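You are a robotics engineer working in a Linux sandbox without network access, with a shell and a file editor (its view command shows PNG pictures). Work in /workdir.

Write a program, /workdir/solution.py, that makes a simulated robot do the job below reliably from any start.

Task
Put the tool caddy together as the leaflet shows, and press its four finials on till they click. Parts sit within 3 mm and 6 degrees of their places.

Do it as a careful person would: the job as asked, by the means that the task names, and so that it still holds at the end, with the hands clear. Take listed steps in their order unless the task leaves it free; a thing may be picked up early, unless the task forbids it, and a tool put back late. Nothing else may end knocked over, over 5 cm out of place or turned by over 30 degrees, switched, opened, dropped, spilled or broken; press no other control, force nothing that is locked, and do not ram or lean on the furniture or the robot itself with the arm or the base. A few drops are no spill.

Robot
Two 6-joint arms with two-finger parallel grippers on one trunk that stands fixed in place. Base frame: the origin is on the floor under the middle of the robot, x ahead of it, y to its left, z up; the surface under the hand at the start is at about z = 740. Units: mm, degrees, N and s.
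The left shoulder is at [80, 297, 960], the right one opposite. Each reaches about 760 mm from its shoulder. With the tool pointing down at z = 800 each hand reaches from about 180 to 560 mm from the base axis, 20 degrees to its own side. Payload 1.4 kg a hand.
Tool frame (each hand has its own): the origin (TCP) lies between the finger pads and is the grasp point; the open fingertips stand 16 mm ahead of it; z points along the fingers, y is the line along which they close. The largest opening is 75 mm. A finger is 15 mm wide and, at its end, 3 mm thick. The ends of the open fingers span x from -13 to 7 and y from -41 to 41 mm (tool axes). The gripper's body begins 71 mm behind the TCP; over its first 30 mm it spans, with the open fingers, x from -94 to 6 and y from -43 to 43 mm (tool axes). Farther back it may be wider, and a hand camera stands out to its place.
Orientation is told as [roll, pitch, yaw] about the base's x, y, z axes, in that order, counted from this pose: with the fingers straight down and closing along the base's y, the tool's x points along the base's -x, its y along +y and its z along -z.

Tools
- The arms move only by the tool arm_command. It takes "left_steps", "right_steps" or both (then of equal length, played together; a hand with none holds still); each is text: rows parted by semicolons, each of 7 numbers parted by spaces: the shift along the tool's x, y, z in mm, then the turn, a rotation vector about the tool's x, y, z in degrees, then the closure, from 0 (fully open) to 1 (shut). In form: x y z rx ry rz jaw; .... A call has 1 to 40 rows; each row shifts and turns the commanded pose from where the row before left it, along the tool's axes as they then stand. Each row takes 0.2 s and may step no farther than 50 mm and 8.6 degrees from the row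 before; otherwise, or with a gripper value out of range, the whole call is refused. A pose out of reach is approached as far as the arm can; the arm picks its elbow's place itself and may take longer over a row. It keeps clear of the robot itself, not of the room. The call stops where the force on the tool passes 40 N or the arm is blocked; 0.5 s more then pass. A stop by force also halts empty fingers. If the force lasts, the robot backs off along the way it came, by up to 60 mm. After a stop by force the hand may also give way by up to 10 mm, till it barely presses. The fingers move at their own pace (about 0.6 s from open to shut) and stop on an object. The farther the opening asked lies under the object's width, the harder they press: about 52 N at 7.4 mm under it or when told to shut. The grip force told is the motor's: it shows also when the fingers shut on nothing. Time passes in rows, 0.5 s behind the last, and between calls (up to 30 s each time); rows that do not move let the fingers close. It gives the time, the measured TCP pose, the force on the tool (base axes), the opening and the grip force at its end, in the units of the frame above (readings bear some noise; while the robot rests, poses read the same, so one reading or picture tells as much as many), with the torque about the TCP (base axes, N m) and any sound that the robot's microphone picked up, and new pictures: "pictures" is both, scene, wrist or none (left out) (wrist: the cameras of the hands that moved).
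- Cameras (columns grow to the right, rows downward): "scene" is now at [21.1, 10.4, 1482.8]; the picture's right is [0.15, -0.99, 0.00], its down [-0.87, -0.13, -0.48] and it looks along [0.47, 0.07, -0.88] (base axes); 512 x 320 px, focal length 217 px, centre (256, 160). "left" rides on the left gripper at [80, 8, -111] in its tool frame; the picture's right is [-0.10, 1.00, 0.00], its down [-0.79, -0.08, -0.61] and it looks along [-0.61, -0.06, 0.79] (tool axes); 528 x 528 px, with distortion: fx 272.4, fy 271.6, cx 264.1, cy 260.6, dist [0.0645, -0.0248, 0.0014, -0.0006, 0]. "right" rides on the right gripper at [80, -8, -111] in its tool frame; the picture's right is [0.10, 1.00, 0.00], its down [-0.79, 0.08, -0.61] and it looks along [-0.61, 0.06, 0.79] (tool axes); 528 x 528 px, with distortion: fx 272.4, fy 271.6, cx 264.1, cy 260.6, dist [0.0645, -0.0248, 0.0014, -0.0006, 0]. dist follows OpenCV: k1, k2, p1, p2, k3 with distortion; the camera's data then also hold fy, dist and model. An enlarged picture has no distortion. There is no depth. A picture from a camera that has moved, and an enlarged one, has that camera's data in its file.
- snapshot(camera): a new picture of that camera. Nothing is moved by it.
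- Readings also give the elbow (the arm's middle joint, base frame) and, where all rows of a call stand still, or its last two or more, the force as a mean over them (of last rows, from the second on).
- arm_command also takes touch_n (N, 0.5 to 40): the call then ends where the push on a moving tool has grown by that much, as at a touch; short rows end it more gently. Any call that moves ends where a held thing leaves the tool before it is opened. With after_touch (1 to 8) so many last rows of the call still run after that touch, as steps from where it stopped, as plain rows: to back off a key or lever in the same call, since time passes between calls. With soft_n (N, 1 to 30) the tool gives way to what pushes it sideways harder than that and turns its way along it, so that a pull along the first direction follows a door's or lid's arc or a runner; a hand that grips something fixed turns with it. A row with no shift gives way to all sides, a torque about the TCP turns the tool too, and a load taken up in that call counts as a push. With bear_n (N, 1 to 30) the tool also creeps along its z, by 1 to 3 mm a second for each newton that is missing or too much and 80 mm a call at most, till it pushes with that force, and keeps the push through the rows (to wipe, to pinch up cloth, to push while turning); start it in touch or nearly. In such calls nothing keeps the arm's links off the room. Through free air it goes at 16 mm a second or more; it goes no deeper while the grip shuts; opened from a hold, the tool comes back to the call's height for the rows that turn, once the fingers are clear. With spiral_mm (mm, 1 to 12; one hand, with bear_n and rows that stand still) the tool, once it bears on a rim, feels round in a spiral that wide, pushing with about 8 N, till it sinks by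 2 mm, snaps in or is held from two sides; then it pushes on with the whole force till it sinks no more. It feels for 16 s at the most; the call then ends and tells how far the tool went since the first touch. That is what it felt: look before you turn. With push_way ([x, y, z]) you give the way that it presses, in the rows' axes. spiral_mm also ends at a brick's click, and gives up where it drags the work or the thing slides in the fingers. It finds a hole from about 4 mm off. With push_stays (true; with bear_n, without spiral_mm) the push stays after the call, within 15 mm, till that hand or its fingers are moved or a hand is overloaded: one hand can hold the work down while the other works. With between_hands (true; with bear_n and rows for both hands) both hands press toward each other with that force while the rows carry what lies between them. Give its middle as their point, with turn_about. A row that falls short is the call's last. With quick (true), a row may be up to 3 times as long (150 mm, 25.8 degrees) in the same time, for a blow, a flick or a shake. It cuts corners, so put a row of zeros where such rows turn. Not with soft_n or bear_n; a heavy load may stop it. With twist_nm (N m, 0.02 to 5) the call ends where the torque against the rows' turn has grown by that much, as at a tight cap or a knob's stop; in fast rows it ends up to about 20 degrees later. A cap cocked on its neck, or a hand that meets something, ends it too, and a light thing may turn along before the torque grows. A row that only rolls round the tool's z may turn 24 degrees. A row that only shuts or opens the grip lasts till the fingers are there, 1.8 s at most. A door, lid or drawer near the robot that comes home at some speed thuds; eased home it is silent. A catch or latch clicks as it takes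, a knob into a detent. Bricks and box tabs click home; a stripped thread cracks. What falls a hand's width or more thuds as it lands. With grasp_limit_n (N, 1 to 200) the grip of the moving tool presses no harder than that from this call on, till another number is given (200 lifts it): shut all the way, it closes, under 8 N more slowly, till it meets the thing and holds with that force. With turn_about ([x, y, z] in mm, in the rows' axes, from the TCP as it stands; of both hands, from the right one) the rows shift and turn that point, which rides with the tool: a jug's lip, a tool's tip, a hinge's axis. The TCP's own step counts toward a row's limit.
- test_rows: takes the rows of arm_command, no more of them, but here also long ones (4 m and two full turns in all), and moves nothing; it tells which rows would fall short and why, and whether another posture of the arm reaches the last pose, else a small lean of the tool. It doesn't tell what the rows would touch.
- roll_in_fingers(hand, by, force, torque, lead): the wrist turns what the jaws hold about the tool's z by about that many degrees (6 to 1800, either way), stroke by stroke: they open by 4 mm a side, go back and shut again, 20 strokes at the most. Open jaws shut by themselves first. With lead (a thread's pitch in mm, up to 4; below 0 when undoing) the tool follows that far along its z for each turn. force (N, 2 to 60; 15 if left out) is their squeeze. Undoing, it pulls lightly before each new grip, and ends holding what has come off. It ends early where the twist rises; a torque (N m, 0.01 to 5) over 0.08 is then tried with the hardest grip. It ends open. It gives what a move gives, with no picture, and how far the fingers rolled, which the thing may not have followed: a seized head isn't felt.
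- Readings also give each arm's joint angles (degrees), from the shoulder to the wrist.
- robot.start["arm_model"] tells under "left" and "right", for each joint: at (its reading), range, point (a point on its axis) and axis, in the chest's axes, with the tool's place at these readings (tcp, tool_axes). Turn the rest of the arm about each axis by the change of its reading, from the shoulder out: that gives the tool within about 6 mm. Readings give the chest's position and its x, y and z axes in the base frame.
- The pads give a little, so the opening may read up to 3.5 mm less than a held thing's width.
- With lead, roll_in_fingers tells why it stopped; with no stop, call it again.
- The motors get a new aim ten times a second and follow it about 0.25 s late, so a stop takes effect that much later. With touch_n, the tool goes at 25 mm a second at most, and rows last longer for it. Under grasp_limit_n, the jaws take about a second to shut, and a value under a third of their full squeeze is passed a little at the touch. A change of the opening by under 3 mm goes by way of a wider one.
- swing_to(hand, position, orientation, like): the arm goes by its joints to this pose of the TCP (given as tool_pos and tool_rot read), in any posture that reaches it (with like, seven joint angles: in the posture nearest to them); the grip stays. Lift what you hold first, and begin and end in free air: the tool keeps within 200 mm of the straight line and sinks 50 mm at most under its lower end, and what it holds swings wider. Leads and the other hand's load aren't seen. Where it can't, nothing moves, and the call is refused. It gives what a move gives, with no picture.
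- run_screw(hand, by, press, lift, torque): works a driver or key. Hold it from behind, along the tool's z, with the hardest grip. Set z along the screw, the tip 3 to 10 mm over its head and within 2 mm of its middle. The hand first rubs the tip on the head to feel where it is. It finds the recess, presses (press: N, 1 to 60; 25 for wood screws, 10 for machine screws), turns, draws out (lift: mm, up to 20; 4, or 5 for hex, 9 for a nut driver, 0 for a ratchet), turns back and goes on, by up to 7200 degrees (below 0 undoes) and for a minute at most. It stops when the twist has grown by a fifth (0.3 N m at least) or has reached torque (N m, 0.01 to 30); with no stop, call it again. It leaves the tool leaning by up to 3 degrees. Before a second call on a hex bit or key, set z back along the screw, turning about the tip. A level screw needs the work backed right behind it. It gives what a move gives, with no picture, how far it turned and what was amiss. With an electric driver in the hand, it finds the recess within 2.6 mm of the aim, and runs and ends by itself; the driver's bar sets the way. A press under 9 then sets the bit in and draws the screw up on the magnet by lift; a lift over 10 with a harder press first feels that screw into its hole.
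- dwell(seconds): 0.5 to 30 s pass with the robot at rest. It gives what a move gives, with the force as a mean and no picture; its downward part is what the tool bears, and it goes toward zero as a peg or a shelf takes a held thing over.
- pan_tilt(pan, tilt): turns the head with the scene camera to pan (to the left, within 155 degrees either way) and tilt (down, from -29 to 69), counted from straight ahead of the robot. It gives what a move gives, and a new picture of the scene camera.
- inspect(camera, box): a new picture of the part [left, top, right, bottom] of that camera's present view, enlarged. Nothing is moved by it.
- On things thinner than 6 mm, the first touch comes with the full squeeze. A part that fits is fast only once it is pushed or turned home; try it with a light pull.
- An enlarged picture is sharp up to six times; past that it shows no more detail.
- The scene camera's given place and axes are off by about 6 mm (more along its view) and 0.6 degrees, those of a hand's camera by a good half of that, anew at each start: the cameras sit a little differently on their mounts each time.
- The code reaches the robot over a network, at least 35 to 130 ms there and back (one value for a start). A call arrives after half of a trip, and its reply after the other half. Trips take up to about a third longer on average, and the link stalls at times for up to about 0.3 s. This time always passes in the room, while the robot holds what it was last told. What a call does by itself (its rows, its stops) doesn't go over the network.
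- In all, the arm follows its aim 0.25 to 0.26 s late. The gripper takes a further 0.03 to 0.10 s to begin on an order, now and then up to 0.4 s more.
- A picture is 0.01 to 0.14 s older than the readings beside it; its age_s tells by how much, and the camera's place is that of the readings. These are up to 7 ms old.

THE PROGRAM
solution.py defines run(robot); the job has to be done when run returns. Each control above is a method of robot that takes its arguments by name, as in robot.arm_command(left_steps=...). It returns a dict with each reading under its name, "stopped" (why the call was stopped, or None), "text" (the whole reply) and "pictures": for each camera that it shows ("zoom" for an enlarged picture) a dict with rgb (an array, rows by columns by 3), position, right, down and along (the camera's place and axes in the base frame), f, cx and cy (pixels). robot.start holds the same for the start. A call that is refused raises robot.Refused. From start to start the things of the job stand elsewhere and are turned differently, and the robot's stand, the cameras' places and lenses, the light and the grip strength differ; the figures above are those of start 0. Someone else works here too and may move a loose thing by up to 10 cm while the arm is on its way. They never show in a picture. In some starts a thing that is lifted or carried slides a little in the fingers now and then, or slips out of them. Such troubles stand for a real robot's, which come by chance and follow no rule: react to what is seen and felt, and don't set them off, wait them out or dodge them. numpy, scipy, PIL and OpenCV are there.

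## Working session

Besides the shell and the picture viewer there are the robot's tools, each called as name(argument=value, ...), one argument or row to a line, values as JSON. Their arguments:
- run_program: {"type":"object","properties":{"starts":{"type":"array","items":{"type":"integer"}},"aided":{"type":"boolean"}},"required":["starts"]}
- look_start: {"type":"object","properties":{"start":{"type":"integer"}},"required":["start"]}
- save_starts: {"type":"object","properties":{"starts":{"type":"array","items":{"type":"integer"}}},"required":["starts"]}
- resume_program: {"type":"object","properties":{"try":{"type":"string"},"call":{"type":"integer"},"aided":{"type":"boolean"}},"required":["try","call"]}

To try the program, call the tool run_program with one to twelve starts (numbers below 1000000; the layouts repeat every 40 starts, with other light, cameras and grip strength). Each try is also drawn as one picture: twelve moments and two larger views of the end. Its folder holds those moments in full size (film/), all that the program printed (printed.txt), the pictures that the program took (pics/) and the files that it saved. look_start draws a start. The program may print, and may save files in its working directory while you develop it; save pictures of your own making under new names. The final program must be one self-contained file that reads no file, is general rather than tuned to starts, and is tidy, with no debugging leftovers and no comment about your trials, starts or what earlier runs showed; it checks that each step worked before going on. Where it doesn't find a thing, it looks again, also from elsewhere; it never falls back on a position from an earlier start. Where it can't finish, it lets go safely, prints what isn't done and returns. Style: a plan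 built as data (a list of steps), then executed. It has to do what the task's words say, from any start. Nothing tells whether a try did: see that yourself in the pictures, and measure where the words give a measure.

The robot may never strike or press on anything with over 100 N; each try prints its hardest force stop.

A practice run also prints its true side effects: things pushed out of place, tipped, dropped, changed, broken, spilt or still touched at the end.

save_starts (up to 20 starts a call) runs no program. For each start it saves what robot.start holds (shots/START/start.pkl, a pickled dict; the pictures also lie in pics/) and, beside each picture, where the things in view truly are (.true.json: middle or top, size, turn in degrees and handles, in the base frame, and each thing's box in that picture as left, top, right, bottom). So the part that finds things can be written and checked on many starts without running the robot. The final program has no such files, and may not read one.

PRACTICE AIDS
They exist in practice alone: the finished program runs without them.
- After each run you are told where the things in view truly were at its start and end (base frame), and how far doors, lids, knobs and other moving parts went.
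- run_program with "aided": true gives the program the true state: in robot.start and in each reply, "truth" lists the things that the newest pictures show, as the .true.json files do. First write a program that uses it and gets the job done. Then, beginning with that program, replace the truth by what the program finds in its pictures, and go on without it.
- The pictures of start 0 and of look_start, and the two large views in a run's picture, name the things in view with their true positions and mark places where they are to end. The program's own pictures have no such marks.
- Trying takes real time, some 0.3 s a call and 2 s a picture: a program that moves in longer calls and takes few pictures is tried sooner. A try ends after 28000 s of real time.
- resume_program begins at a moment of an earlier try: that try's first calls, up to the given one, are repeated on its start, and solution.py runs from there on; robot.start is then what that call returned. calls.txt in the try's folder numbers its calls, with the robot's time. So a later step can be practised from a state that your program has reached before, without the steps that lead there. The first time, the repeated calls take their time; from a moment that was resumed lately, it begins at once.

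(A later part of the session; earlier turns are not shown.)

```bash
cd /workdir && cat src/h_bench.py src/i_choice.py src/j_room.py
```

```text
# ----------------------------------------------------------------------------
# The bench: where everything is, and looking at it
# ----------------------------------------------------------------------------

TRUNK = (Shape([box(-100, 165, -470, 470, 798, 862)]), np.eye(4))
HANDS_UP = np.array([0.0, -20.0, 90.0, 60.0, 90.0, 0.0])


class Bench:
    def __init__(self, robot):
        self.robot, self.belief = robot, Belief()
        self.arms = [Arm(robot, self.belief, name) for name in SIDE]
        self.head = Body(self.belief, "head")
        self.base = Body(self.belief, "base", make_base())
        self.panel_rack = Body(self.belief, "panel rack", make_rack(40, 145, RACK_PITCH * np.arange(-3, 4)))
        self.post_rack = Body(self.belief, "post rack", make_rack(110, 26))
        self.stands = {self.base: BASE_TOP, self.panel_rack: RACK_TOP, self.post_rack: RACK_TOP}
        self.parts, self.table, self.walls, self.homes = [], None, [], {}
        self.troubled, self.snags = False, set()
        for rack, contents, doubt in ((self.post_rack, IN_POST_RACK, (0.3, 0.3, 0.05, 0.2, 0.2, 1.0)),
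                                      (self.panel_rack, IN_PANEL_RACK, (1.0, 0.3, 0.05, 0.4, 0.1, 0.3))):
            for kind, seat in contents:
                self.add(kind).put(rack, seat, doubt)
        for arm in self.arms:
            fingers = Body(self.belief, "fingers", make_open_fingers())
            fingers.put(arm, np.eye(4), [0.05] * 6)
            observe({arm.camera: [View(robot.start["pictures"][arm.name])]}, fingers, [], least=0.4)

    def add(self, kind):
        self.parts.append(Body(self.belief, kind.name, kind.shape, kind))
        return self.parts[-1]

    def lose(self, part):
        """A part has left the fingers: a finial is searched for anew, any other where it was taken from."""
        part.put(*part.origin, (2, 1, 0.5, 2, 2, 2))
        if part.kind is FINIAL:
            self.parts.remove(part)

    def other(self, arm):
        return self.arms[arm is self.arms[0]]

    def on(self, holder):
        return [part for part in self.parts if part.holder is holder]

    def held(self):
        return [part for part in self.parts if part.holder in self.arms]

    def loose(self):
        return [part for part in self.on(None) if self.known(part)]

    def bodies(self, *but):
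        return [body for body in (*self.stands, *self.parts) if body not in but and self.known(body)]

    def known(self, body):
        return body.seat is not None and (body.holder not in self.stands or body.holder.seat is not None)

    def solids(self, *but):
        return self.walls + [body.solid() for body in self.bodies(*but)]

    def free_seats(self, kind):
        taken = [part.seat[:3, 3] for part in self.parts if part.kind is kind and part.fitted]
        return [seat for seat in kind.seats if all(norm(seat[:3, 3] - place) > 5 for place in taken)]

    def waiting(self, kind):
        return [part for part in self.parts if part.kind is kind and not part.fitted and self.known(part)]

    def guides(self, kind, seat):
        """The fitted parts into which, or onto which, a part goes."""
        return [part for part in self.parts if part.fitted and part.name == kind.guide
                and kind.shape.distance(carry(inv(seat) @ part.seat, [(0, 0, 65)]))[0] < 12]

    def target(self, kind, seat):
        """Where a part has to go, with its guides standing as they do."""
        guides = self.guides(kind, seat)
        if guides:
            meant = np.array([carry(inv(seat) @ guide.seat, (0, 0, 70)) for guide in guides])
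            off = np.array([carry(inv(seat) @ guide.local(), (0, 0, 70)) for guide in guides]) - meant
            yaw = np.degrees((off[:, 1] * meant[:, 0]).sum() / ((meant[:, 0] ** 2).sum() + 1))
            seat = seat @ flat(*off.mean(0)[:2], 0, yaw)
        return self.base.frame() @ seat

    def on_top(self, points):
        """How far points lie inside the edge of the table."""
        return -(points[..., :2] @ self.table[:, :2].T + self.table[:, 2]).max(-1)

    # The head's camera

    def head_picture(self, overview, points):
        """An enlarged picture of the head's camera that shows these points."""
        overview.frame = self.head.frame()
        pixels = np.clip(overview.pixels(points), 0, overview.size)
        area = np.clip(np.r_[pixels.min(0) - 8, pixels.max(0) + 8], 0, np.tile(overview.size, 2))
        view = View(self.robot.inspect(camera="scene", box=area.astype(int).tolist())["pictures"]["zoom"])
        view.frame = self.head.frame()
        return view

    def survey(self):
        """With the arms parked: finds the table, the leaflet, the base, the racks and the loose finials."""
        if self.head.seat is None:
            self.overview = View(self.robot.pan_tilt(pan=0, tilt=62)["pictures"]["scene"])
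            self.head.put(None, self.overview.frame, (6, 6, 8, 0.6, 0.6, 0.6))
        ground = Ground([self.head_picture(self.overview, np.array(box(*xs, *ys, TABLE_Z, TABLE_Z)))
                         for xs in ((470, 880), (180, 470)) for ys in ((-600, 0), (0, 600))])
        unknown = ground.cover([TRUNK] + [body.solid() for arm in self.arms for body in (arm, *self.on(arm))], 16)
        top = np.concatenate(ground.wide(ground.bare & ~unknown))
        self.table = ConvexHull(ground.places(top)).equations
        for arm in self.arms:
            arm.sides = np.percentile(ground.places(top)[:, 1], (0.2, 99.8)) + (-15, 15)
        unknown |= ~cv2.dilate(filled(ground.size, top).astype(np.uint8), disc(8)).astype(bool)
        for stand in self.stands:
            self.find_stand(ground, stand, unknown)
            if stand.seat is None:
                raise Trouble(f"the {stand.name} is not to be seen")
            unknown |= ground.cover([body.solid() for body in (stand, *self.on(stand))], 8)
        self.walls = []
        for cells in ground.wide(~ground.bare & ~unknown):
            outline = ground.places(cells[ConvexHull(cells).vertices])
            self.walls.append((Shape([[(x, y, z) for x, y in outline for z in (TABLE_Z, TABLE_Z + 280)]]), np.eye(4)))
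            unknown |= filled(ground.size, cells)
        self.note_finials(ground, unknown)

    def find_stand(self, ground, stand, unknown):
        height, along = self.stands[stand], self.on(stand)
        solids = [(stand.shape, shift(z=height))] + [(part.shape, shift(z=height) @ part.local()) for part in along]
        guesses = [shift(z=height) @ frame for score, frame in ground.find(solids, unknown) if score > 0.55]
        old, saved = stand.seat, self.belief.save() if stand.seat is not None else None
        if old is not None:
            guesses = [frame for frame in guesses if abs(wrap(yaw_of(frame) - yaw_of(stand.frame()))) < 90]
        if not guesses:
            return
        view = self.head_picture(self.overview, np.concatenate([carry(guesses[0] @ shift(z=-height) @ frame, shape.corners)
                                                                for shape, frame in solids]))
        tried = []
        for frame in guesses:
            stand.put(None, frame, on_table(6, 3))
            saved_now = self.belief.save()
            score = observe({self.head: [view]}, stand, self.bodies(stand, *along), along, least=0.3)
            tried.append((score, frame, self.belief.save()))
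            self.belief.restore(saved_now)
        score, stand.seat, learnt = max(tried, key=lambda entry: entry[0])
        if score < 0.3 and old is not None:
            stand.seat, learnt = old, saved
        self.belief.restore(learnt)

    def note_finials(self, ground, unknown):
        """Takes the red things for the loose finials; one that would be hidden stays where it was last seen."""
        places, loose = ground.finials(unknown), [part for part in self.on(None) if part.kind is FINIAL]
        for finial in loose:
            cell = np.clip(ground.cells(carry(finial.frame(), [(0, 0, 15)]))[0], 0, np.subtract(ground.size, 1))
            apart = [norm(place - finial.frame()[:2, 3]) for place in places]
            if min(apart, default=99) < 20:
                places.pop(int(np.argmin(apart)))
                finial.loosen(on_table(5, 0))
            elif ground.bare[tuple(cell.astype(int))]:
                self.parts.remove(finial)
        for place in places[:len(FINIAL.seats) - sum(part.kind is FINIAL for part in self.parts)]:
            self.add(FINIAL).put(None, shift(*place, TABLE_Z), on_table(9, 0))

    # The hands' cameras

    def find_finials(self, arm):
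        """Notes the loose finials that a hand's camera shows."""
        view = arm.picture()
        view.frame = arm.camera.frame()
        ground = Ground([view])
        solids = [TRUNK, arm.solid()] + self.solids(*self.loose())
        self.note_finials(ground, ground.cover(solids, 6) | (self.on_top(ground.everywhere) < -120))

    def watch(self, arm, point, wide):
        """The views of the idle hand, for a second angle on the work at a point; none unless it makes out the base."""
        watcher = self.other(arm)

        def made_out(view):
            return self.see({watcher.camera: [view]}, self.base, [None], 0.45, 0.4, self.on(self.base))

        if wide and not made_out(watcher.picture()):
            return {}
        view = watcher.close_up(point, 140)
        return {watcher.camera: [view]} if made_out(view) else {}

    def see(self, looks, body, doubts, good, least, along=(), seats=(np.eye(4),)):
        """Fits a body, allowing it more and more doubt, and other seats, till the fit is good; tells if it was found."""
        saved, seat, tried = self.belief.save(), body.seat, []
        for change, doubt in itertools.product(seats, doubts):
            self.belief.restore(saved)
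            body.seat = seat @ change
            score = observe(looks, body, self.arms + self.bodies(body, *along), along, least, doubt)
            tried.append((score - 0.04 * bool(tried), score, body.seat, self.belief.save()))
            if score >= good:
                break
        _, score, body.seat, learnt = max(tried, key=lambda entry: entry[0])
        if score < least:
            body.seat = seat
        self.belief.restore(learnt)
        return score >= least

    def see_stand(self, looks, stand, least=0.44):
        """Finds a stand with its parts, or else by itself, as they may lean; tells if it was found."""
        doubts = [on_table(0.5, 0.3), on_table(6, 3)]
        return any(self.see(looks, stand, doubts, 0.52, least, parts) for parts in dict.fromkeys([tuple(self.on(stand)), ()]))

    def see_base(self, arm, views, point, wide):
        """Finds the base in a hand's views and in the idle hand's; gives the views of both."""
        found = self.see_stand({arm.camera: views}, self.base, 0.44 if wide else 0.36)
        watched = self.watch(arm, point, wide)
        if not found and (wide or not watched):
            raise Trouble("the base is not where it was")
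        return {arm.camera: views} | watched

    def see_part(self, looks, part):
        """Finds a part that stands in a rack, in the base or on the table."""
        if part.holder is None:
            found = self.see(looks, part, [on_table(0.5, 0), on_table(10, 0)], 0.65, 0.4)
        elif part.holder is self.post_rack:
            quarters = [spin(z=yaw) for yaw in (0, 90, 180, 270)]
            found = self.see(looks, part, [(0.2, 0.2, 0, 0.1, 0.1, 1), (1, 1, 0.5, 2, 2, 3)], 0.66, 0.4, seats=quarters)
        else:
            found = self.see(looks, part, [(0.3, 0.2, 0.05, 0.2, 0.1, 0.2), (2, 1.5, 3, 3, 3, 2)], 0.55, 0.35)
        if not found:
            raise Trouble(f"the {part.name} is not where it was")

    def see_held(self, looks, part):
        """Finds a part in the fingers, where it may have slid or swung."""
        slight, wide = self.in_fingers(part, 0.2, 0.05), self.in_fingers(part, 7, 0.3)
        swung = [inv(part.seat) @ spin(y=angle) @ part.seat for angle in (0, 12, -12, 24, -24, 36, -36)]
        if not (self.see(looks, part, [slight, wide], 0.85, 0.45) or part.kind is FINIAL
                or self.see(looks, part, [wide], 0.6, 0.35, seats=swung)):
            raise Trouble(f"the {part.name} is not seen in the fingers")

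    @staticmethod
    def in_fingers(part, along, across):
        """The doubt about a held part, which can shift and turn along the pads far more than across them."""
        axes, roll = part.seat[:3, :3].T ** 2, across if part.kind is FINIAL else min(1.5 * along, 5)
        return np.sqrt(np.r_[axes @ np.square([along, across, along]), axes @ np.square([across, roll, across])])
# ----------------------------------------------------------------------------
# Choosing arms, grips and ways
# ----------------------------------------------------------------------------

AMPLE, EASY, SCANT, NEVER = 12.0, 10.0, 1.0, -40.0


@dataclasses.dataclass
class Hold:
    """An arm grips a body in one of the ways of a grip, turned about the upright of a frame on that body."""
    score: float
    arm: Arm
    body: Body
    grip: Grip
    way: int
    frame: np.ndarray

    def tool(self):
        return self.body.frame() @ self.frame @ self.grip.ways[self.way][0]

    def above(self, height):
        """The tool drawn off: along the fingers from a finial, along its own upright from anything else."""
        tool = self.tool()
        way = tool[:3, 2] if self.body.kind is FINIAL else self.body.frame()[:3, 2]
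        return shift(*way * height / way[2]) @ tool


def rate_ways(arm, grip, frames, motions, solids=None):
    """For each way of gripping at the frames, and moving so from there: its rating at its best turn, and that turn."""
    tools = grip.tools(frames)
    rooms = np.min([arm.room(motion @ tools) for motion in motions], axis=0)
    rates = np.minimum(rooms, AMPLE) + 0.02 * rooms - 0.004 * np.abs(inverse(arm.name, tools)[..., 5])
    if solids is not None:
        hand = make_hand(round(grip.gap), True)
        for way_tools, way_rates in zip(tools, rates):
            best = 0.0
            for k in np.argsort(-way_rates):
                if way_rates[k] > best:
                    clear = np.interp(clearance([(hand, way_tools[k])], solids, 9), (-9, -5, 0, 9), (-5, SCANT, 4, AMPLE))
                    way_rates[k] = min(way_rates[k], clear + 0.05 * way_rates[k])
                    best = max(best, way_rates[k])
    return np.maximum(rates.max(-1), NEVER), np.take(grip.turns, rates.argmax(-1))


def rate_taking(bench, arm, part, frames, solids=None):
    """The ratings for taking a part; while one of its kind is held, that one keeps its arm and its way."""
    rates, turns = rate_ways(arm, part.kind.grip, frames, (np.eye(4), shift(z=part.kind.lift)), solids)
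    if part.holder in bench.arms:
        rates = np.where((part.holder is arm) & (np.arange(rates.shape[-1]) == part.way), AMPLE, NEVER) + 0 * rates
    return rates, turns


def rate_setting(arm, kind, frames, solids=None):
    return rate_ways(arm, kind.grip, frames, (np.eye(4), shift(z=kind.entry + 16)), solids)


def join_rates(grip, taking, setting):
    """From ratings by (arm, part, way) and by (arm, seat, way): the scores by (arm, part, seat, way)."""
    a, b = taking[..., :, None, :], setting[..., None, :, :]
    low = np.minimum(a, b)
    return np.where(low < SCANT, low - 10, low + 0.1 * (np.maximum(a, b) - AMPLE) - grip.costs)


def pairings(scores):
    """All orders of seats for the parts, and how easy the hardest job of each order is."""
    parts, seats = scores.shape[-3:-1]
    orders = np.array(list(itertools.permutations(range(seats), parts)))
    jobs = scores.max((-4, -1))[..., np.arange(parts), orders]
    return orders, 0.85 * jobs.min(-1) + 0.15 * jobs.mean(-1)


def shunned(bench, arm, body, grip):
    """The extra cost of the ways of gripping that have failed before."""
    return np.array([4.0 * ((arm, body, way) in bench.snags) for way in range(len(grip.ways))])


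def choose_job(bench, kind):
    """The hold and the seat of the first job in the best pairing of the waiting parts with the free seats."""
    parts, seats, arms = bench.waiting(kind), bench.free_seats(kind), bench.arms
    taking = np.array([[rate_taking(bench, arm, part, part.frame(), bench.solids(part, part.holder)) for part in parts]
                       for arm in arms])
    setting = np.array([[rate_setting(arm, kind, bench.base.frame() @ seat, bench.solids(
        bench.base, *bench.held(), *(bench.guides(kind, seat) if kind is FINIAL else ()))) for seat in seats] for arm in arms])
    scores = join_rates(kind.grip, taking[:, :, 0], setting[:, :, 0])
    scores -= np.array([[[shunned(bench, arm, part, kind.grip)] for part in parts] for arm in arms])
    orders, eases = pairings(scores)
    i, j = max(enumerate(orders[eases.argmax()]), key=lambda ij: (parts[ij[0]].holder in arms, scores[:, ij[0], ij[1]].max()))
    a, way = np.unravel_index(scores[:, i, j].argmax(), scores[:, i, j].shape)
    hold = Hold(scores[a, i, j, way], arms[a], parts[i], kind.grip, way, spin(z=taking[a, i, 1, way]))
    return hold, seats[j] @ spin(z=setting[a, j, 1, way])


def choose_hold(bench, grips, motions, solids_for):
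    """The best hold of a free hand among some grips, each a (body, frame on it, grip, cost)."""
    holds = []
    for (body, frame, grip, cost), arm in itertools.product(grips, bench.arms):
        if not bench.on(arm):
            drawn_off = shift(z=body.kind.lift if body.kind else 35)
            rates, turns = rate_ways(arm, grip, body.frame() @ frame, [np.eye(4), drawn_off, *motions], solids_for(body))
            scores = np.where(rates < SCANT, NEVER, rates - grip.costs - cost - shunned(bench, arm, body, grip))
            way = scores.argmax()
            holds.append(Hold(scores[way], arm, body, grip, way, frame @ spin(z=turns[way])))
    return max((hold for hold in holds if hold.score > NEVER), key=lambda hold: hold.score, default=None)


def choose_route(bench, arm, goal, gap):
    """Joint angles, row by row, of the lowest route to a posture that keeps the hand and its load clear."""
    held = bench.on(arm)
    mine = [(make_hand(round(max(gap, arm.opening)), True), np.eye(4))] + [(part.shape, part.local()) for part in held]
    solids = bench.solids(*held) + [bench.other(arm).solid()]

    def clear(tool):
        placed = [(shape, tool @ frame) for shape, frame in mine]
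        points = np.concatenate([carry(frame, shape.corners) for shape, frame in placed])
        return min(clearance(placed, solids), arm.space(*carry(tool, HAND_POINTS).T).min() + 10, points[:, 2].min() - TABLE_Z)

    ends_at = arm.frame(), arm.frame(goal)
    ends_clear = [clear(tool) for tool in ends_at]
    best = (-np.inf, None)
    for height, inward in itertools.product((0, 880, 920, 955, 990, 1025), (0, 60)):
        stops = []
        for tool in ends_at:
            way_in = np.array([60, 300 * SIDE[arm.name]]) - tool[:2, 3]
            if height > tool[2, 3] + 10 or inward:
                stops.append(arm.near(shift(*inward * way_in / norm(way_in), max(height - tool[2, 3], 0)) @ tool))
        route, margin = arm.route(*stops, goal), np.inf
        for q in route[1:-1]:
            tool = arm.frame(q)
            needed = min(25, *(at_end + 0.15 * norm(tool[:3, 3] - end[:3, 3]) for end, at_end in zip(ends_at, ends_clear)))
            margin = min(margin, clear(tool) - needed)
            if margin <= best[0]:
                break
        if margin > best[0]:
            best = (margin, route)
        if margin > -3:
            break
    return best[1]
# ----------------------------------------------------------------------------
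# Choosing where to slide the base and the racks, so that the hands reach
# ----------------------------------------------------------------------------

def slides(bench, stand):
    """The motions on offer for a stand, and what each costs; the first is to stay."""
    if stand is bench.base:
        steps = itertools.product(range(-240, 91, 30), range(-150, 151, 30), (0, -30, 30, -60, 60))
    elif stand is bench.panel_rack:
        steps = [(*stand.frame()[:2, :2] @ (aside, along), yaw)
                 for aside, along, yaw in itertools.product((0, -20, 20), range(-270, 271, 15), (0, -10, 10, -20, 20))]
    else:
        steps = itertools.product(range(-120, 121, 30), range(-120, 121, 30), (0,))
    steps = np.array(sorted(steps, key=norm))
    middle = shift(*stand.frame()[:3, 3])
    motions = np.array([middle @ flat(x, y, 0, yaw) @ inv(middle) for x, y, yaw in steps])
    corners = carry(stand.frame(), stand.shape.corners) if stand is bench.base else stand.frame()[None, :3, 3]
    inside = bench.on_top(corners @ motions[:, :3, :3].transpose(0, 2, 1) + motions[:, None, :3, 3]).min(1)
    keep = inside >= min(8 if stand is bench.base else 70, inside[0])
    return motions[keep], (norm(steps[:, :2], axis=1) / 150 + np.abs(steps[:, 2]) / 60)[keep]


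def ease_after(bench, kind, stand, motions):
    """How easy the hardest job of a kind would be after each motion; a rack is taken to follow the base's needs."""
    def taking(arm, part):
        if part.holder is stand:
            return rate_taking(bench, arm, part, motions @ part.frame())[0]
        rates = rate_taking(bench, arm, part, part.frame()[None])[0]
        if part.holder in bench.stands:
            at_best = rate_taking(bench, arm, part, slides(bench, part.holder)[0] @ part.frame())[0].max(0)
            rates = np.maximum(rates, at_best - (7 if kind is POST else 1))
        return rates

    base = (motions if stand is bench.base else np.eye(4)[None]) @ bench.base.frame()
    taking = np.moveaxis(np.array([[taking(arm, part) for part in bench.waiting(kind)] for arm in bench.arms]), 2, 0)
    setting = np.array([rate_setting(arm, kind, base[:, None] @ np.array(bench.free_seats(kind)))[0] for arm in bench.arms])
    return np.minimum(pairings(join_rates(kind.grip, taking, np.moveaxis(setting, 1, 0)))[1].max(-1), EASY)


def grips_on(bench, stand):
    """Where a stand can be taken hold of: (body, frame on it, grip, cost)."""
    parts = bench.on(stand)
    if stand is bench.base:
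        own = [(spin(z=90), BASE_RIB)] * all(part.kind is POST for part in parts)
    elif stand is bench.panel_rack:
        own = [(shift(y=y), RACK_RIB) for y in RACK_PITCH * np.arange(-2.5, 3)
               if all(abs(part.seat[1, 3] - y) > RACK_PITCH for part in parts)]
    else:
        own = [(shift(x=x), ACROSS_RACK) for x in (0, -58, 58) if not parts]
    return ([(stand, frame, grip, norm(frame[:3, 3]) / 100) for frame, grip in own]
            + [(part, np.eye(4), part.kind.grip, 4 + norm(part.seat[:2, 3]) / 100) for part in parts if part.kind is not FINIAL])


def slid(stand, motion, share):
    """A stand's motion part of the way."""
    return blend(stand.frame(), motion @ stand.frame(), share) @ inv(stand.frame())


def swept(bench, stand, motion):
    """The solids of a stand and its parts at steps along a motion."""
    count = int(norm((motion @ stand.frame() - stand.frame())[:3, 3]) / 40 + abs(yaw_of(motion)) / 20) + 1
    return [(body.shape, slid(stand, motion, k / count) @ body.frame())
            for k in range(count, 0, -1) for body in (stand, *bench.on(stand))]


def stays_in_slot(board, motion):
    """A board drags its rack along only across the slot."""
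    way = inv(board.frame()) @ motion @ board.frame()
    along, across, _ = np.abs(turn((0, 0, -yaw_of(way) / 2)) @ way[:3, 3])
    return along < 4 + 0.2 * across


def hold_for(bench, stand, motion):
    """A hold by which to slide a stand, if only loose finials are in its way."""
    mine = [stand, *bench.on(stand)]
    fixed = bench.solids(*mine, *bench.loose(), *bench.held())
    now, on_the_way = [body.solid() for body in mine], swept(bench, stand, motion)
    for obstacles, wanted in ((bench.walls, 8), ([TRUNK], 8), (fixed[len(bench.walls):], 18)):
        needed = clearance(now, obstacles, wanted)
        if clearance(on_the_way, obstacles, needed) < needed:
            return None
    motions = [shift(z=z) @ slid(stand, motion, share) for share, z in ((0.5, 0), (1, 0), (1, 35))]
    at_goal = [(shape, inv(motion) @ frame) for shape, frame in fixed]
    grips = [grip for grip in grips_on(bench, stand) if grip[0].holder is not bench.panel_rack or stays_in_slot(grip[0], motion)]
    return choose_hold(bench, grips, motions, lambda body: bench.solids(body, stand) + at_goal)


def in_the_way(bench, solids):
    return [part for part in bench.loose() if clearance([part.solid()], solids) < 20]


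def choose_slide(bench, stand, kind):
    """The motion of a stand that makes the jobs of a kind, and those to come, markedly easier; or None."""
    kinds = [later for later in KINDS[KINDS.index(kind):-1]
             if any(stand in (bench.base, part.holder) for part in bench.waiting(later))]
    urgent = kinds if stand is bench.base else [kind]
    if min((ease_after(bench, other, stand, np.eye(4)[None])[0] for other in urgent), default=EASY) > EASY - 3:
        return None
    motions, costs = slides(bench, stand)
    eases = np.array([ease_after(bench, other, stand, motions) for other in kinds])
    values = eases[0] + 0.6 * eases.min(0) + 0.2 * eases.mean(0) - costs
    best = (values[0] + 2, None)
    for k in np.argsort(-values)[:150]:
        if values[k] <= best[0]:
            break
        hold = hold_for(bench, stand, motions[k])
        if hold:
            value = values[k] - len(in_the_way(bench, swept(bench, stand, motions[k]))) - max(6 - hold.score, 0) / 3
            best = max(best, (value, motions[k]), key=lambda entry: entry[0])
    say('slide?', stand.name, 'now', eases[:, 0], 'best', eases[:, values.argmax()], values[0], best[0])
    return best[1]


def choose_spot(bench, arm, part, keep_off):
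    """A free place on the table, within easy reach, where a held part can be set down."""
    kind, spots = part.kind, np.array(list(itertools.product(range(230, 520, 25), range(-450, 451, 25), [TABLE_Z + 10])), float)
    solids = bench.solids(part) + keep_off
    free = np.min([shape.distance(carry(inv(frame), spots)) for shape, frame in solids] + [bench.on_top(spots) + 20], axis=0)
    frames = np.array([shift(x, y, TABLE_Z - kind.feet[0][2]) for x, y, _ in spots])
    rates = {each: rate_setting(each, kind, frames)[0] for each in bench.arms}
    values = np.minimum(rates[arm][:, part.way], EASY) + np.max([rate.min(1) for rate in rates.values()], axis=0) / 4
    values += np.minimum(free - kind.feet[-1][0], 65) / 6 - np.abs(spots[:, 1]) / 150
    for least, k in itertools.product((10, 4), np.argsort(-np.where(free - kind.feet[-1][0] > 35, values, -np.inf))[:30]):
        rate, turn_there = rate_setting(arm, kind, frames[k], bench.solids(part))
        if rate[part.way] > least:
            return frames[k] @ spin(z=turn_there[part.way])
    raise Trouble(f"there is no free place for the {part.name}")
```

```bash
cd /workdir && cat src/k_hands.py src/z_run.py
```

```text
# ----------------------------------------------------------------------------
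# Taking, carrying and fitting
# ----------------------------------------------------------------------------

HOVER = 7.0
PECKS = [(0, 0), (0, 0), (0, 0), (1, 0), (-1, 0), (0, 1), (0, -1), (0, 0)]
SIDESTEPS = (0, 0, 1.3, -1.3, 2.3, -2.3)
SEATING_N, SNAPPING_N = (10,), (14, 22, 28, 33, 37)
LOOKOUTS = [(275, 120, -90), (275, 290, 90), (430, 150, 0), (430, 400, 0)]


def go(bench, arm, posture, gap=None):
    gap = arm.gap if gap is None else gap
    arm.follow(choose_route(bench, arm, posture, gap), gap, rest=2)


def watching(bench, arm, *works):
    """A posture out at the side, clear of the other hand's work, from which a hand's camera overlooks the base."""
    side, point = SIDE[arm.name], carry(bench.base.frame(), (0, 0, 55))
    options = np.array(list(itertools.product((160, 200, 240, 280), (480, 440, 400, 360), (1030, 1080, 1130), (40, 60, 80))))
    tools = np.array([arm.aimed(np.array([x, side * y, z]), -side * yaw, point) for x, y, z, yaw in options])
    rooms = np.min([arm.room(tools)] + [(norm(tools[:, :2, 3] - work[:2, 3], axis=1) - 170) / 4 for work in works], axis=0)
    best = np.argmax(np.minimum(rooms, 6) + options @ (0, 0.015, -0.015, -0.005))
    return arm.near(tools[best]) if rooms[best] > 0 and not bench.on(arm) else HANDS_UP


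def park(bench, arm, posture):
    if np.abs(posture - arm.q).max() > 9:
        go(bench, arm, posture, None if bench.on(arm) else WIDEST)


def travel(bench, arm, tool, gap=None):
    """Takes a hand to or near a pose; the other one keeps out of its way, and watches where it can."""
    other = bench.other(arm)
    park(bench, other, watching(bench, other, arm.frame(), tool))
    go(bench, arm, arm.near(tool), gap)
    park(bench, other, watching(bench, other, tool))


def look_at(bench, arm, body):
    """Finds a stand, a part with its stand, or a loose part with the hand's camera."""
    looks, stand = {arm.camera: [arm.picture()]}, body.holder or body
    if body.holder is bench.base:
        looks = bench.see_base(arm, looks[arm.camera], carry(body.frame(), body.shape.middle), wide=False)
    elif stand in bench.stands and not bench.see_stand(looks, stand):
        raise Trouble(f"the {stand.name} is not where it was")
    if body not in bench.stands:
        bench.see_part(looks, body)


def above(body, tool):
    """How far a tool has to rise for its fingertips to be level with a body's top."""
    return carry(body.frame(), body.shape.corners)[:, 2].max() - carry(tool, (0, 0, 16))[2]


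def take_hold(bench, hold):
    """Brings the fingers round a thing and shuts them."""
    arm, body, grip = hold.arm, hold.body, hold.grip
    rise = above(body, hold.tool()) + 11
    bench.snags.add((arm, body, hold.way))
    travel(bench, arm, hold.above(rise + 40), grip.gap)
    look_at(bench, arm, body)
    side = 1
    for peck in SIDESTEPS:
        aside = shift(y=side * peck)
        for _ in range(3):
            arm.settle(hold.above(rise) @ aside)
            look_at(bench, arm, body)
            off = carry(inv(hold.above(rise) @ aside) @ arm.frame(), (0, 0, 16)) - (0, 0, 16)
            say('pre-grasp', side * peck, off)
            if abs(off[1]) < np.clip((grip.gap - grip.width) / 4, 1.1, 2.5) and norm(off) < 5:
                break
        if abs(off[1]) > 3 or norm(off) > 7:
            continue
        short = arm.sink_to(hold.tool() @ aside)
        say('down', (inv(hold.tool()) @ arm.frame())[:3, 3], turn_of(inv(hold.tool()) @ arm.frame()))
        if short < 3:
            break
        side = side if peck else -np.sign(off[1])
        arm.glide(hold.above(rise), 8)
    else:
        raise Trouble(f"the fingers did not get round the {body.name}")
    arm.ease()
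    arm.grip(0)
    say('opening', arm.opening)
    if not -4.5 < arm.opening - grip.width < 2:
        raise Trouble(f"the fingers did not shut on the {body.name}")
    bench.snags.remove((arm, body, hold.way))


def release(bench, arm, body, grip):
    """Opens the fingers and draws them off upward."""
    arm.ease()
    arm.grip(grip.gap)
    arm.rise(10, 5)
    arm.rise(above(body, arm.frame()) + 25)
    arm.take_aim()


def check_held(arm, part):
    if arm.opening < part.kind.grip.width - 4.5:
        raise Trouble(f"the {part.name} has slipped out")


def pick(bench, hold):
    arm, part, kind = hold.arm, hold.body, hold.body.kind
    take_hold(bench, hold)
    off = inv(hold.tool()) @ arm.frame()
    tool = kind.grip.ways[hold.way][0] @ pose(off[:3, 3] * (1, 0, 1), turn(turn_of(off) * (0, 1, 0)))
    lift = max(kind.lift, kind.entry + 20) if part.holder is bench.base else kind.lift
    first = hold.above(20) @ inv(hold.tool()) @ arm.frame()
    part.origin = part.holder, part.local()
    part.put(arm, inv(tool), [0] * 6, tool[:3, 3])
    part.loosen(bench.in_fingers(part, 1.2, 0.35))
    part.way = hold.way
    arm.glide(first, 5)
    arm.rise(lift - 20)
    check_held(arm, part)


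def insert(bench, arm, part, seat):
    """Lowers a held part into its seat; where it meets an edge, lifts it, looks and tries again."""
    kind = part.kind

    def tool(height, aside=(0, 0)):
        return bench.target(kind, seat) @ shift(*aside, height) @ inv(part.local())

    def feet():
        return carry(inv(bench.target(kind, seat)) @ part.frame(), kind.feet) - kind.feet

    def look(close):
        check_held(arm, part)
        points = carry(part.frame(), kind.feet)
        nearest = points[norm(points - arm.camera.frame()[:3, 3], axis=1).argmin()]
        views = [arm.picture()] + ([arm.close_up(nearest, 200)] if close else [])
        looks = bench.see_base(arm, views, points.mean(0), wide=not close)
        bench.see_held(looks, part)
        for guide in bench.guides(kind, seat):
            bench.see(looks, guide, [(0.1, 0.1, 0, 0.05, 0.05, 0.3)], 0.5, 0.45)
        say('feet', len(looks), feet().ravel(), 'held', bench.belief[part])

    def lined_up(aside):
        return np.abs(feet()[:, :2] - aside).max() < 1.3 and feet()[:, 2].min() > kind.entry + HOVER - 4

    def line_up(aside):
        for _ in range(3):
            for _ in range(2):
                arm.settle(tool(kind.entry + HOVER, aside))
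                say('settled', aside, feet().ravel())
                if lined_up(aside) or feet()[:, 2].mean() > kind.entry + HOVER + 5:
                    break
            look(close=True)
            if lined_up(aside):
                break
        return np.abs(feet()[:, :2] - aside).max() < 3

    def lower(aside):
        for step, height in enumerate((*np.arange(kind.entry - 10, 2, -12), -7)):
            arm.glide(tool(height, aside), 3.5 if step < 2 else 6)
            say('lower', float(height), feet().ravel(), arm.load())
            check_held(arm, part)
            if height > 15 and (step == 1 or arm.load() > TOUCH_N):
                look(close=True)
            if feet()[:, 2].max() > height + 8:
                break
        return kind is FINIAL or feet()[:, 2].max() < min(kind.entry - 4, 45)

    def press():
        with contextlib.suppress(Trouble):
            for force in SNAPPING_N if kind is FINIAL else SEATING_N:
                if not arm.clicked and (force < 15 or feet()[:, 2].mean() < kind.entry):
                    arm.push(force, carry(part.frame(), np.mean(kind.feet, axis=0)))
                    say('pushed', feet().ravel(), arm.opening)
        arm.ease()
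        say('eased', feet().ravel())
        return arm.clicked or feet()[:, 2].mean() < 3.5

    travel(bench, arm, tool(kind.entry + 45))
    look(close=False)
    arm.clicked = False
    for aside in PECKS:
        if line_up(aside) and lower(aside) and press():
            return
        say('MISS', kind.name)
        arm.rise(kind.entry + HOVER + 5 - feet()[:, 2].min(), 6)
        if arm.adrift:
            arm.take_aim()
        look(close=True)
    raise Trouble(f"the {part.name} does not go in")


def let_go(bench, arm, part, seat):
    """Lets go of a part in its seat and, unless it has clicked, looks whether it sits there."""
    kind, seat = part.kind, inv(bench.base.frame()) @ bench.target(part.kind, seat)
    part.put(bench.base, seat, (0.5, 0.5, 0.3, 0.6, 0.6, 0 if kind is FINIAL else 1.2))
    part.fitted = kind is FINIAL and arm.clicked
    release(bench, arm, part, kind.grip)
    if not part.fitted:
        look_at(bench, arm, part)
        say('slack', bench.belief[part])
        part.fitted = (carry(inv(seat) @ part.local(), kind.feet) - kind.feet)[:, 2].max() < 2.5


def set_down(bench, arm, part, keep_off=()):
    """Stands a held part on a free place of the table."""
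    spot = choose_spot(bench, arm, part, list(keep_off))
    travel(bench, arm, shift(z=35) @ spot @ inv(part.local()))
    check_held(arm, part)
    bench.see_held({arm.camera: [arm.picture()]}, part)
    arm.settle(shift(z=10) @ spot @ inv(part.local()))
    arm.glide(shift(z=-6) @ spot @ inv(part.local()), 4)
    part.put(None, flat(*part.frame()[:2, 3], spot[2, 3], yaw_of(part.frame())), on_table(3, 0))
    release(bench, arm, part, part.kind.grip)
    look_at(bench, arm, part)


def search_finials(bench, wanted):
    """Looks with the hands' cameras into the places that are hidden from the head."""
    for (x, y, yaw), arm in itertools.product(LOOKOUTS, bench.arms):
        if len(bench.waiting(FINIAL)) < wanted:
            travel(bench, arm, tool_pose((x, y * SIDE[arm.name], 960), (0, 0, yaw * SIDE[arm.name])))
            bench.find_finials(arm)


def move_finial(bench, finial, keep_off=()):
    hold = choose_hold(bench, [(finial, np.eye(4), FINIAL.grip, 0)], (), bench.solids)
    if hold:
        pick(bench, hold)
        set_down(bench, hold.arm, finial, keep_off)
    return hold is not None


def slide(bench, stand, goal):
    """Slides a stand over the table, after moving the finials that are in its way."""
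    motion = goal @ inv(stand.frame())
    for finial in in_the_way(bench, swept(bench, stand, motion)):
        move_finial(bench, finial, swept(bench, stand, motion))
    hold = hold_for(bench, stand, motion)
    if hold is None:
        raise Trouble(f"the {stand.name} cannot be slid")
    say('SLIDE', stand.name, stand.frame()[:2, 3], '->', goal[:2, 3], yaw_of(motion), hold.arm.name, hold.body.name, hold.score)
    arm = hold.arm
    take_hold(bench, hold)
    start, tool = stand.frame(), inv(stand.frame()) @ arm.frame()
    bench.homes.setdefault(stand, start)
    length = norm((goal - start)[:3, 3]) + 1.5 * abs(yaw_of(goal @ inv(start)))
    arm.haul(lambda share: blend(start, goal, share) @ tool, length)
    now = arm.frame() @ inv(tool)
    stand.put(None, flat(*now[:2, 3], bench.stands[stand], yaw_of(now)), on_table(3, 2))
    release(bench, arm, hold.body, hold.grip)
    look_at(bench, arm, stand)
    say('slid', (inv(goal) @ stand.frame())[:3, 3], yaw_of(inv(goal) @ stand.frame()))
# ----------------------------------------------------------------------------
# The steps of the job
# ----------------------------------------------------------------------------

def clear_hands(bench, _=None):
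    """Lifts the hands off whatever they are at, and holds them up out of the way."""
    for arm in bench.arms:
        for part in bench.on(arm):
            if arm.opening < part.kind.grip.width - 4.5:
                bench.lose(part)
        if bench.table is None:
            arm.follow(arm.route(HANDS_UP))
        elif arm.frame()[2, 3] < 940:
            arm.ease()
            if not bench.on(arm) and arm.gap == 0:
                arm.grip(arm.opening + 8)
            with contextlib.suppress(Trouble):
                arm.glide(shift(x=max(215 - arm.frame()[0, 3], 0), z=20) @ arm.frame(), 5)
            arm.rise(925 - arm.frame()[2, 3])
            arm.take_aim()
    for arm in bench.arms:
        park(bench, arm, HANDS_UP)


def take_stock(bench, _=None):
    """Finds everything anew."""
    clear_hands(bench)
    bench.survey()
    for body in bench.bodies(): body.holder is None and say(body.name, body.frame()[:3, 3], yaw_of(body.frame()))
    for part in bench.held():
        if part.kind is FINIAL:
            set_down(bench, part.holder, part)


def empty_hands(bench, _=None):
    for part in bench.held():
        set_down(bench, part.holder, part)


def gather_finials(bench, _):
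    """Finds all finials, and brings those close under the robot into the open while nothing tall stands near."""
    search_finials(bench, len(FINIAL.seats))
    for finial in bench.waiting(FINIAL):
        if finial.frame()[0, 3] < 215:
            move_finial(bench, finial)


def fit_all(bench, kind):
    """Fits the parts of a kind one by one, first sliding the base or their rack where the hands would not reach."""
    while bench.free_seats(kind):
        if kind is FINIAL:
            search_finials(bench, 1)
        if not bench.waiting(kind):
            raise Trouble(f"a {kind.name} is not to be seen")
        for stand in dict.fromkeys([bench.base] + [part.holder for part in bench.waiting(kind)]):
            motion = choose_slide(bench, stand, kind) if stand in bench.stands else None
            if motion is not None:
                slide(bench, stand, motion @ stand.frame())
        hold, seat = choose_job(bench, kind)
        awkward = hold.score < 4 or kind.grip.costs[hold.way] > 4
        if kind is FINIAL and awkward and move_finial(bench, hold.body):
            hold, seat = choose_job(bench, kind)
        arm, part = hold.arm, hold.body
        say('JOB', kind.name, hold.score, arm.name, part.frame()[:3, 3], kind.grip.ways[hold.way][0][:3, 3], 'lean', np.degrees(np.arccos(-kind.grip.ways[hold.way][0][2, 2])), seat[:3, 3])
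        if hold.score < -9:
            raise Trouble(f"a {kind.name} or its seat is out of reach")
        if part.holder is not arm:
            pick(bench, hold)
        insert(bench, arm, part, seat)
        let_go(bench, arm, part, seat)
        if not part.fitted:
            raise Trouble(f"the {kind.name} does not sit right")


def put_back(bench, _):
    """Slides the racks that were moved back to where they stood."""
    for rack, home in list(bench.homes.items()):
        def astray():
            return norm((rack.frame() - home)[:3, 3]) > 22 or abs(yaw_of(inv(home) @ rack.frame())) > 12

        if rack is not bench.base and astray():
            slide(bench, rack, home)
            if astray():
                raise Trouble(f"the {rack.name} is not back in its place")


@dataclasses.dataclass
class Step:
    name: str
    action: object
    subject: object = None
    tries: int = 5
    vital: bool = True


PLAN = [Step("find the parts", take_stock),
        Step("gather the finials", gather_finials, tries=2, vital=False),
        Step("stand the four posts in the base", fit_all, POST),
        Step("set the two dividers into their slots", fit_all, DIVIDER),
        Step("slide the two long panels between the posts", fit_all, LONG_PANEL),
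        Step("slide the two short panels between the posts", fit_all, SHORT_PANEL),
        Step("set the handle board into the dividers", fit_all, HANDLE),
        Step("press the four finials on", fit_all, FINIAL),
        Step("put the racks back", put_back),
        Step("take the hands away", clear_hands)]
GIVING_UP = [Step("set down what is held", empty_hands, tries=2), Step("put the racks back", put_back, tries=2),
             Step("take the hands away", clear_hands, tries=2)]


def carry_out(bench, step):
    """Does a step; after trouble it takes stock and tries again, till all its tries have fitted nothing."""
    troubles = []
    while troubles.count(sum(part.fitted for part in bench.parts)) < step.tries:
        try:
            if bench.troubled and step.action is not take_stock:
                take_stock(bench)
            bench.troubled = False
            step.action(bench, step.subject)
            return True
        except (Trouble, bench.robot.Refused, ValueError, IndexError, RuntimeError) as trouble:
            print(f"Trouble in the step '{step.name}': {trouble}.")
            say('TROUBLE', trouble, '' if isinstance(trouble, Trouble) else traceback.format_exc())
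            bench.troubled = True
            troubles.append(sum(part.fitted for part in bench.parts))
    return False


def run(robot):
    bench = Bench(robot)
    for k, step in enumerate(PLAN):
        if not carry_out(bench, step) and step.vital:
            print("Not done:", "; ".join(later.name for later in PLAN[k:]))
            for last in GIVING_UP:
                bench.troubled = False
                carry_out(bench, last)
            return
    print("The caddy is put together.")
```

```bash
cd /workdir && sed -n 35,145p src/e_arm.py; cat dev/fake.py; cat build.sh
```

```text
        usual = inverse(name, tool_pose((400, 300 * SIDE[name], 850)))
        self.levers = np.array([(forward(name, usual + unit) - forward(name, usual - unit))[:3, 3] / 2 for unit in np.eye(6)])
        self.camera, self.lens = Body(belief, name), View(robot.start["pictures"][name])
        start = self.read_pose(robot.start)
        seat = pose((80.4, 7.9 * SIDE[name], -110.9), (inv(start) @ self.lens.frame)[:3, :3])
        self.camera.put(self, seat, (3, 3, 3.5, 0.35, 0.35, 0.35))
        self.picture_bias = (self.lens.frame - start @ seat)[:3, 3]
        self.take(robot.start)

    def read_pose(self, reply):
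        return tool_pose(reply[self.name + "_tool_pos"], reply[self.name + "_tool_rot"])

    def keys(self):
        return [(self.name, key) for key in ("offset", "play", "foot")]

    def error(self, q):
        """How far the joints truly stand from their readings: fixed offsets, play, and sag under their weight."""
        sines = np.sin(np.radians([q[1], q[1] + q[2] - 14, q[1] + q[2] + q[3] - 180, q[4] - 90]))
        return self.belief[self.name, "offset"] + self.belief[self.name, "play"] + SAG @ sines

    def footing(self):
        """How the whole arm is shifted and leans; at its usual place the offsets turn the tool but hardly move it."""
        foot, shoulder = self.belief[self.name, "foot"], np.array([60.0, 300 * SIDE[self.name], 960.0])
        axes = turn((*foot[3:], 0))
        return pose(foot[:3] - self.belief[self.name, "offset"] @ self.levers + shoulder - axes @ shoulder, axes)

    def frame(self, q=None):
        q = self.q if q is None else q
        return self.footing() @ forward(self.name, q + self.error(q))

    def solid(self):
        return make_hand(round(self.opening)), self.frame()

    def joints(self, tool, longest=2000.0):
        true = inverse(self.name, inv(self.footing()) @ tool, longest)
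        return true - self.error(true - self.error(true))

    def near(self, tool):
        """The joint angles of an easy posture at or near a pose."""
        return np.clip(self.joints(tool, 500.0), JOINT_LOW + 3, JOINT_HIGH - 3)

    def space(self, x, y, z):
        """How far points are from the robot's plate, from the arms' feet, and from any wall beside the table."""
        plate, feet = np.maximum(x - 167, np.abs(z - 830) - 34), np.hypot(x - 60, np.abs(y) - 300) - 70
        return np.min([plate, feet, y - self.sides[0], self.sides[1] - y], axis=0)

    def room(self, tools):
        """How easily poses are reached, in degrees: within the joints' limits, and with space round the hand."""
        q = inverse(self.name, inv(self.footing()) @ tools) - self.belief[self.name, "offset"]
        points = tools[..., :3, :3] @ HAND_POINTS.T + tools[..., :3, 3:]
        return np.minimum(joint_room(q), self.space(*np.moveaxis(points, -2, 0)).min(-1) / 2)

    def moved_to(self, q):
        keep = np.exp(-np.abs(q - self.q) / 4.0)
        self.belief.loosen((self.name, "play"), np.hypot(PLAY * np.sqrt(1 - keep ** 2), 0.02), keep)
        self.q = q

    def take(self, reply):
        self.reply, self.opening = reply, reply[self.name + "_opening"]
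        self.clicked |= any(sound in str(reply.get("heard")) for sound in ("snap", "click"))
        self.moved_to(inverse(self.name, self.read_pose(reply)))

    def load(self):
        return self.reply[self.name + "_ft_force"][2]

    def picture(self):
        return self.taken(View(self.robot.snapshot(camera=self.name)["pictures"][self.name]))

    def close_up(self, point, size):
        """An enlarged picture of so many pixels of the hand's view around a point."""
        self.lens.frame = self.camera.frame()
        corner = np.clip(self.lens.pixels(point) - size / 2, 0, self.lens.size - size).astype(int)
        return self.taken(View(self.robot.inspect(camera=self.name, box=np.r_[corner, corner + size].tolist())["pictures"]["zoom"]))

    def taken(self, view):
        self.moved_to(inverse(self.name, shift(*-self.picture_bias) @ view.frame @ inv(self.camera.seat)))
        return view

    def aimed(self, eye, yaw, point):
        """The tool pose with its camera at the eye, leaning till that sees a point well clear of the fingers."""
        axes = turn((0, 0, yaw)) @ DOWN
        axis = np.cross(axes @ CLEAR_VIEW, (point - eye) / norm(point - eye))
        axes = turn(np.degrees(np.arcsin(norm(axis))) * axis / norm(axis)) @ axes
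        return pose(eye - axes @ self.camera.seat[:3, 3], axes)

    def send(self, aims, gap=None, **options):
        """Commands one row for each set of joint angles (more where a step is too long)."""
        self.gap = self.gap if gap is None else gap
        jaw, rows = np.clip(1 - self.gap / WIDEST, 0, 1), []
        for aim in np.clip(aims, JOINT_LOW - (0, 0, 4, 0, 0, 0) + 0.2, JOINT_HIGH - 0.2):
            step = inv(forward(self.name, self.aim)) @ forward(self.name, aim)
            pieces = int(1.1 * max(norm(step[:3, 3]) / ROW_MM, norm(turn_of(step)) / ROW_DEG)) + 1
            path = [forward(self.name, q) for q in np.linspace(self.aim, aim, pieces + 1)]
            rows += [[*step[:3, 3], *turn_of(step), jaw] for step in map(np.matmul, map(inv, path), path[1:])]
            self.aim = aim
        for k in range(0, len(rows), MOST_ROWS):
            text = ";".join(" ".join(f"{value:.4f}" for value in row) for row in rows[k:k + MOST_ROWS])
            self.take(self.robot.arm_command(**{self.name + "_steps": text}, **options))
            if self.reply["stopped"]:
                self.aim, self.adrift = self.q, True
                raise Trouble(f"the {self.name} arm was stopped ({self.reply['stopped']})")
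            if any("out of reach" in key for key in self.reply):
                short = norm((forward(self.name, self.aim) - forward(self.name, self.q))[:3, 3])
                say('SHORT', short, [value for key, value in self.reply.items() if "out of reach" in key])
                self.take_aim()
                if short > 20:
                    raise Trouble(f"the {self.name} arm fell short by {short:.0f} mm")
                return

    def take_aim(self):
        """In free air: sets the command, which drifts and which a stop changes, to where the hand stands."""
# a bench built from true layouts, for trying the choices without the robot
from lib import *
def say(*a): print(*[np.round(x,1) if isinstance(x,(float,np.ndarray)) else x for x in a])
import builtins;builtins.say=say
class R: pass
def things(s):
    th={}
    for c in ['scene','left','right']:
        for t in json.load(open(f'../shots/{s}/pics/000_{c}.true.json'))['things']: th[(t['name'],tuple(t['centre']))]=t
    return list(th.values())
EDGE={0:190,1:190,2:275,3:330,4:230,5:190,6:190,7:190,8:290,9:190}
def fake(s):
    r=R();r.start=pickle.load(open(f'../shots/{s}/start.pkl','rb'));b=Bench(r);tr=things(s);T=lambda n:[t for t in tr if t['name']==n]
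    t=T('caddy base')[0];b.base.put(None,truepose(t,756),[0]*6)
    t=max(T('short panel'),key=lambda t:t['centre'][0]);b.panel_rack.put(None,truepose(t,760),[0]*6)
    t=max(T('grooved post'),key=lambda t:t['centre'][1]);b.post_rack.put(None,truepose(t,760)@shift(87),[0]*6)
    for t in T('turned finial'): b.add(FINIAL).put(None,shift(*t['centre'][:2],740),[0]*6)
    near=min(min(carry(x.frame(),x.shape.corners)[:,0]) for x in b.bodies())
    b.table=ConvexHull(rectangle(EDGE.get(s,max(190,near-30)),900,-520,620)).equations
    for a in b.arms: a.q=a.aim=HANDS_UP.copy();a.sides=(-535,635)
    return b
def shake(b,rs):
    for st in b.stands: st.seat=shift(*rs.normal(size=2)*(25,15))@st.seat@spin(z=rs.normal()*(60 if st is b.base else 6))
def movefin(b,f,off,out):
    h=choose_hold(b,[(f,np.eye(4),FINIAL.grip,0)],(),b.solids)
    if h is None: out.append('fin-STUCK');return False
    f.way=h.way;spot=choose_spot(b,h.arm,f,off);out.append(f"fin{h.score:.0f}>({spot[0,3]:.0f},{spot[1,3]:.0f})");f.seat=shift(*spot[:3,3]);return True
def doslide(b,st,m,out):
    for f in in_the_way(b,swept(b,st,m)): movefin(b,f,swept(b,st,m),out)
    h=hold_for(b,st,m)
    if h is None: out.append('NOHOLD');return
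    b.homes.setdefault(st,st.frame());d=(m@st.seat-st.seat)[:2,3];st.seat=m@st.seat
    out.append(f"[{st.name[:3]} {d[0]:.0f},{d[1]:.0f},{yaw_of(m):.0f} {h.arm.name[0]}:{h.body.name[:3]}{h.score:.0f}]")
if __name__=='__main__':
    builtins.say=lambda *a:None;import lib;lib.say=builtins.say
    for s in map(int,sys.argv[1:]):
        b=fake(s%100);out=[];t0=time.time()
        if s>=100: shake(b,np.random.default_rng(s))
        for kind in KINDS:
          out.append('|')
          while b.waiting(kind):
            for st in dict.fromkeys([b.base]+[p.holder for p in b.waiting(kind)]):
                m=choose_slide(b,st,kind) if st in b.stands else None
                if m is not None: doslide(b,st,m,out)
            h,seat=choose_job(b,kind)
            if kind is FINIAL and (h.score<4 or kind.grip.costs[h.way]>4) and movefin(b,h.body,[],out): h,seat=choose_job(b,kind)
            out.append(f"{h.arm.name[0]}{h.score:.0f}"+(f"/{np.degrees(np.arccos(-kind.grip.ways[h.way][0][2,2])):.0f}" if h.score<10 else ''));h.body.put(b.base,seat,[0]*6);h.body.fitted=True
        for r,home in list(b.homes.items()):
            if r is not b.base: doslide(b,r,home@inv(r.frame()),out)
        print(s,' '.join(out),f'{time.time()-t0:.0f}s',flush=True)
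#!/bin/bash
# build.sh final | dev | <experiment file>
cd /workdir
join() { for f in "$@"; do cat $f; echo; echo; done; }
case $1 in
 final) join src/[a-z]_*.py | grep -v -E '(^ *| and |: )say\(' | sed -e :a -e '/^\n*$/{$d;N;ba' -e '}' > solution.py;;
 dev) join src/[a-z]_*.py dev/spy.py > solution.py;;
 *) join src/[a-z]_*.py $1 dev/spy.py > solution.py;;
esac
python -m py_compile solution.py && wc -l solution.py
```

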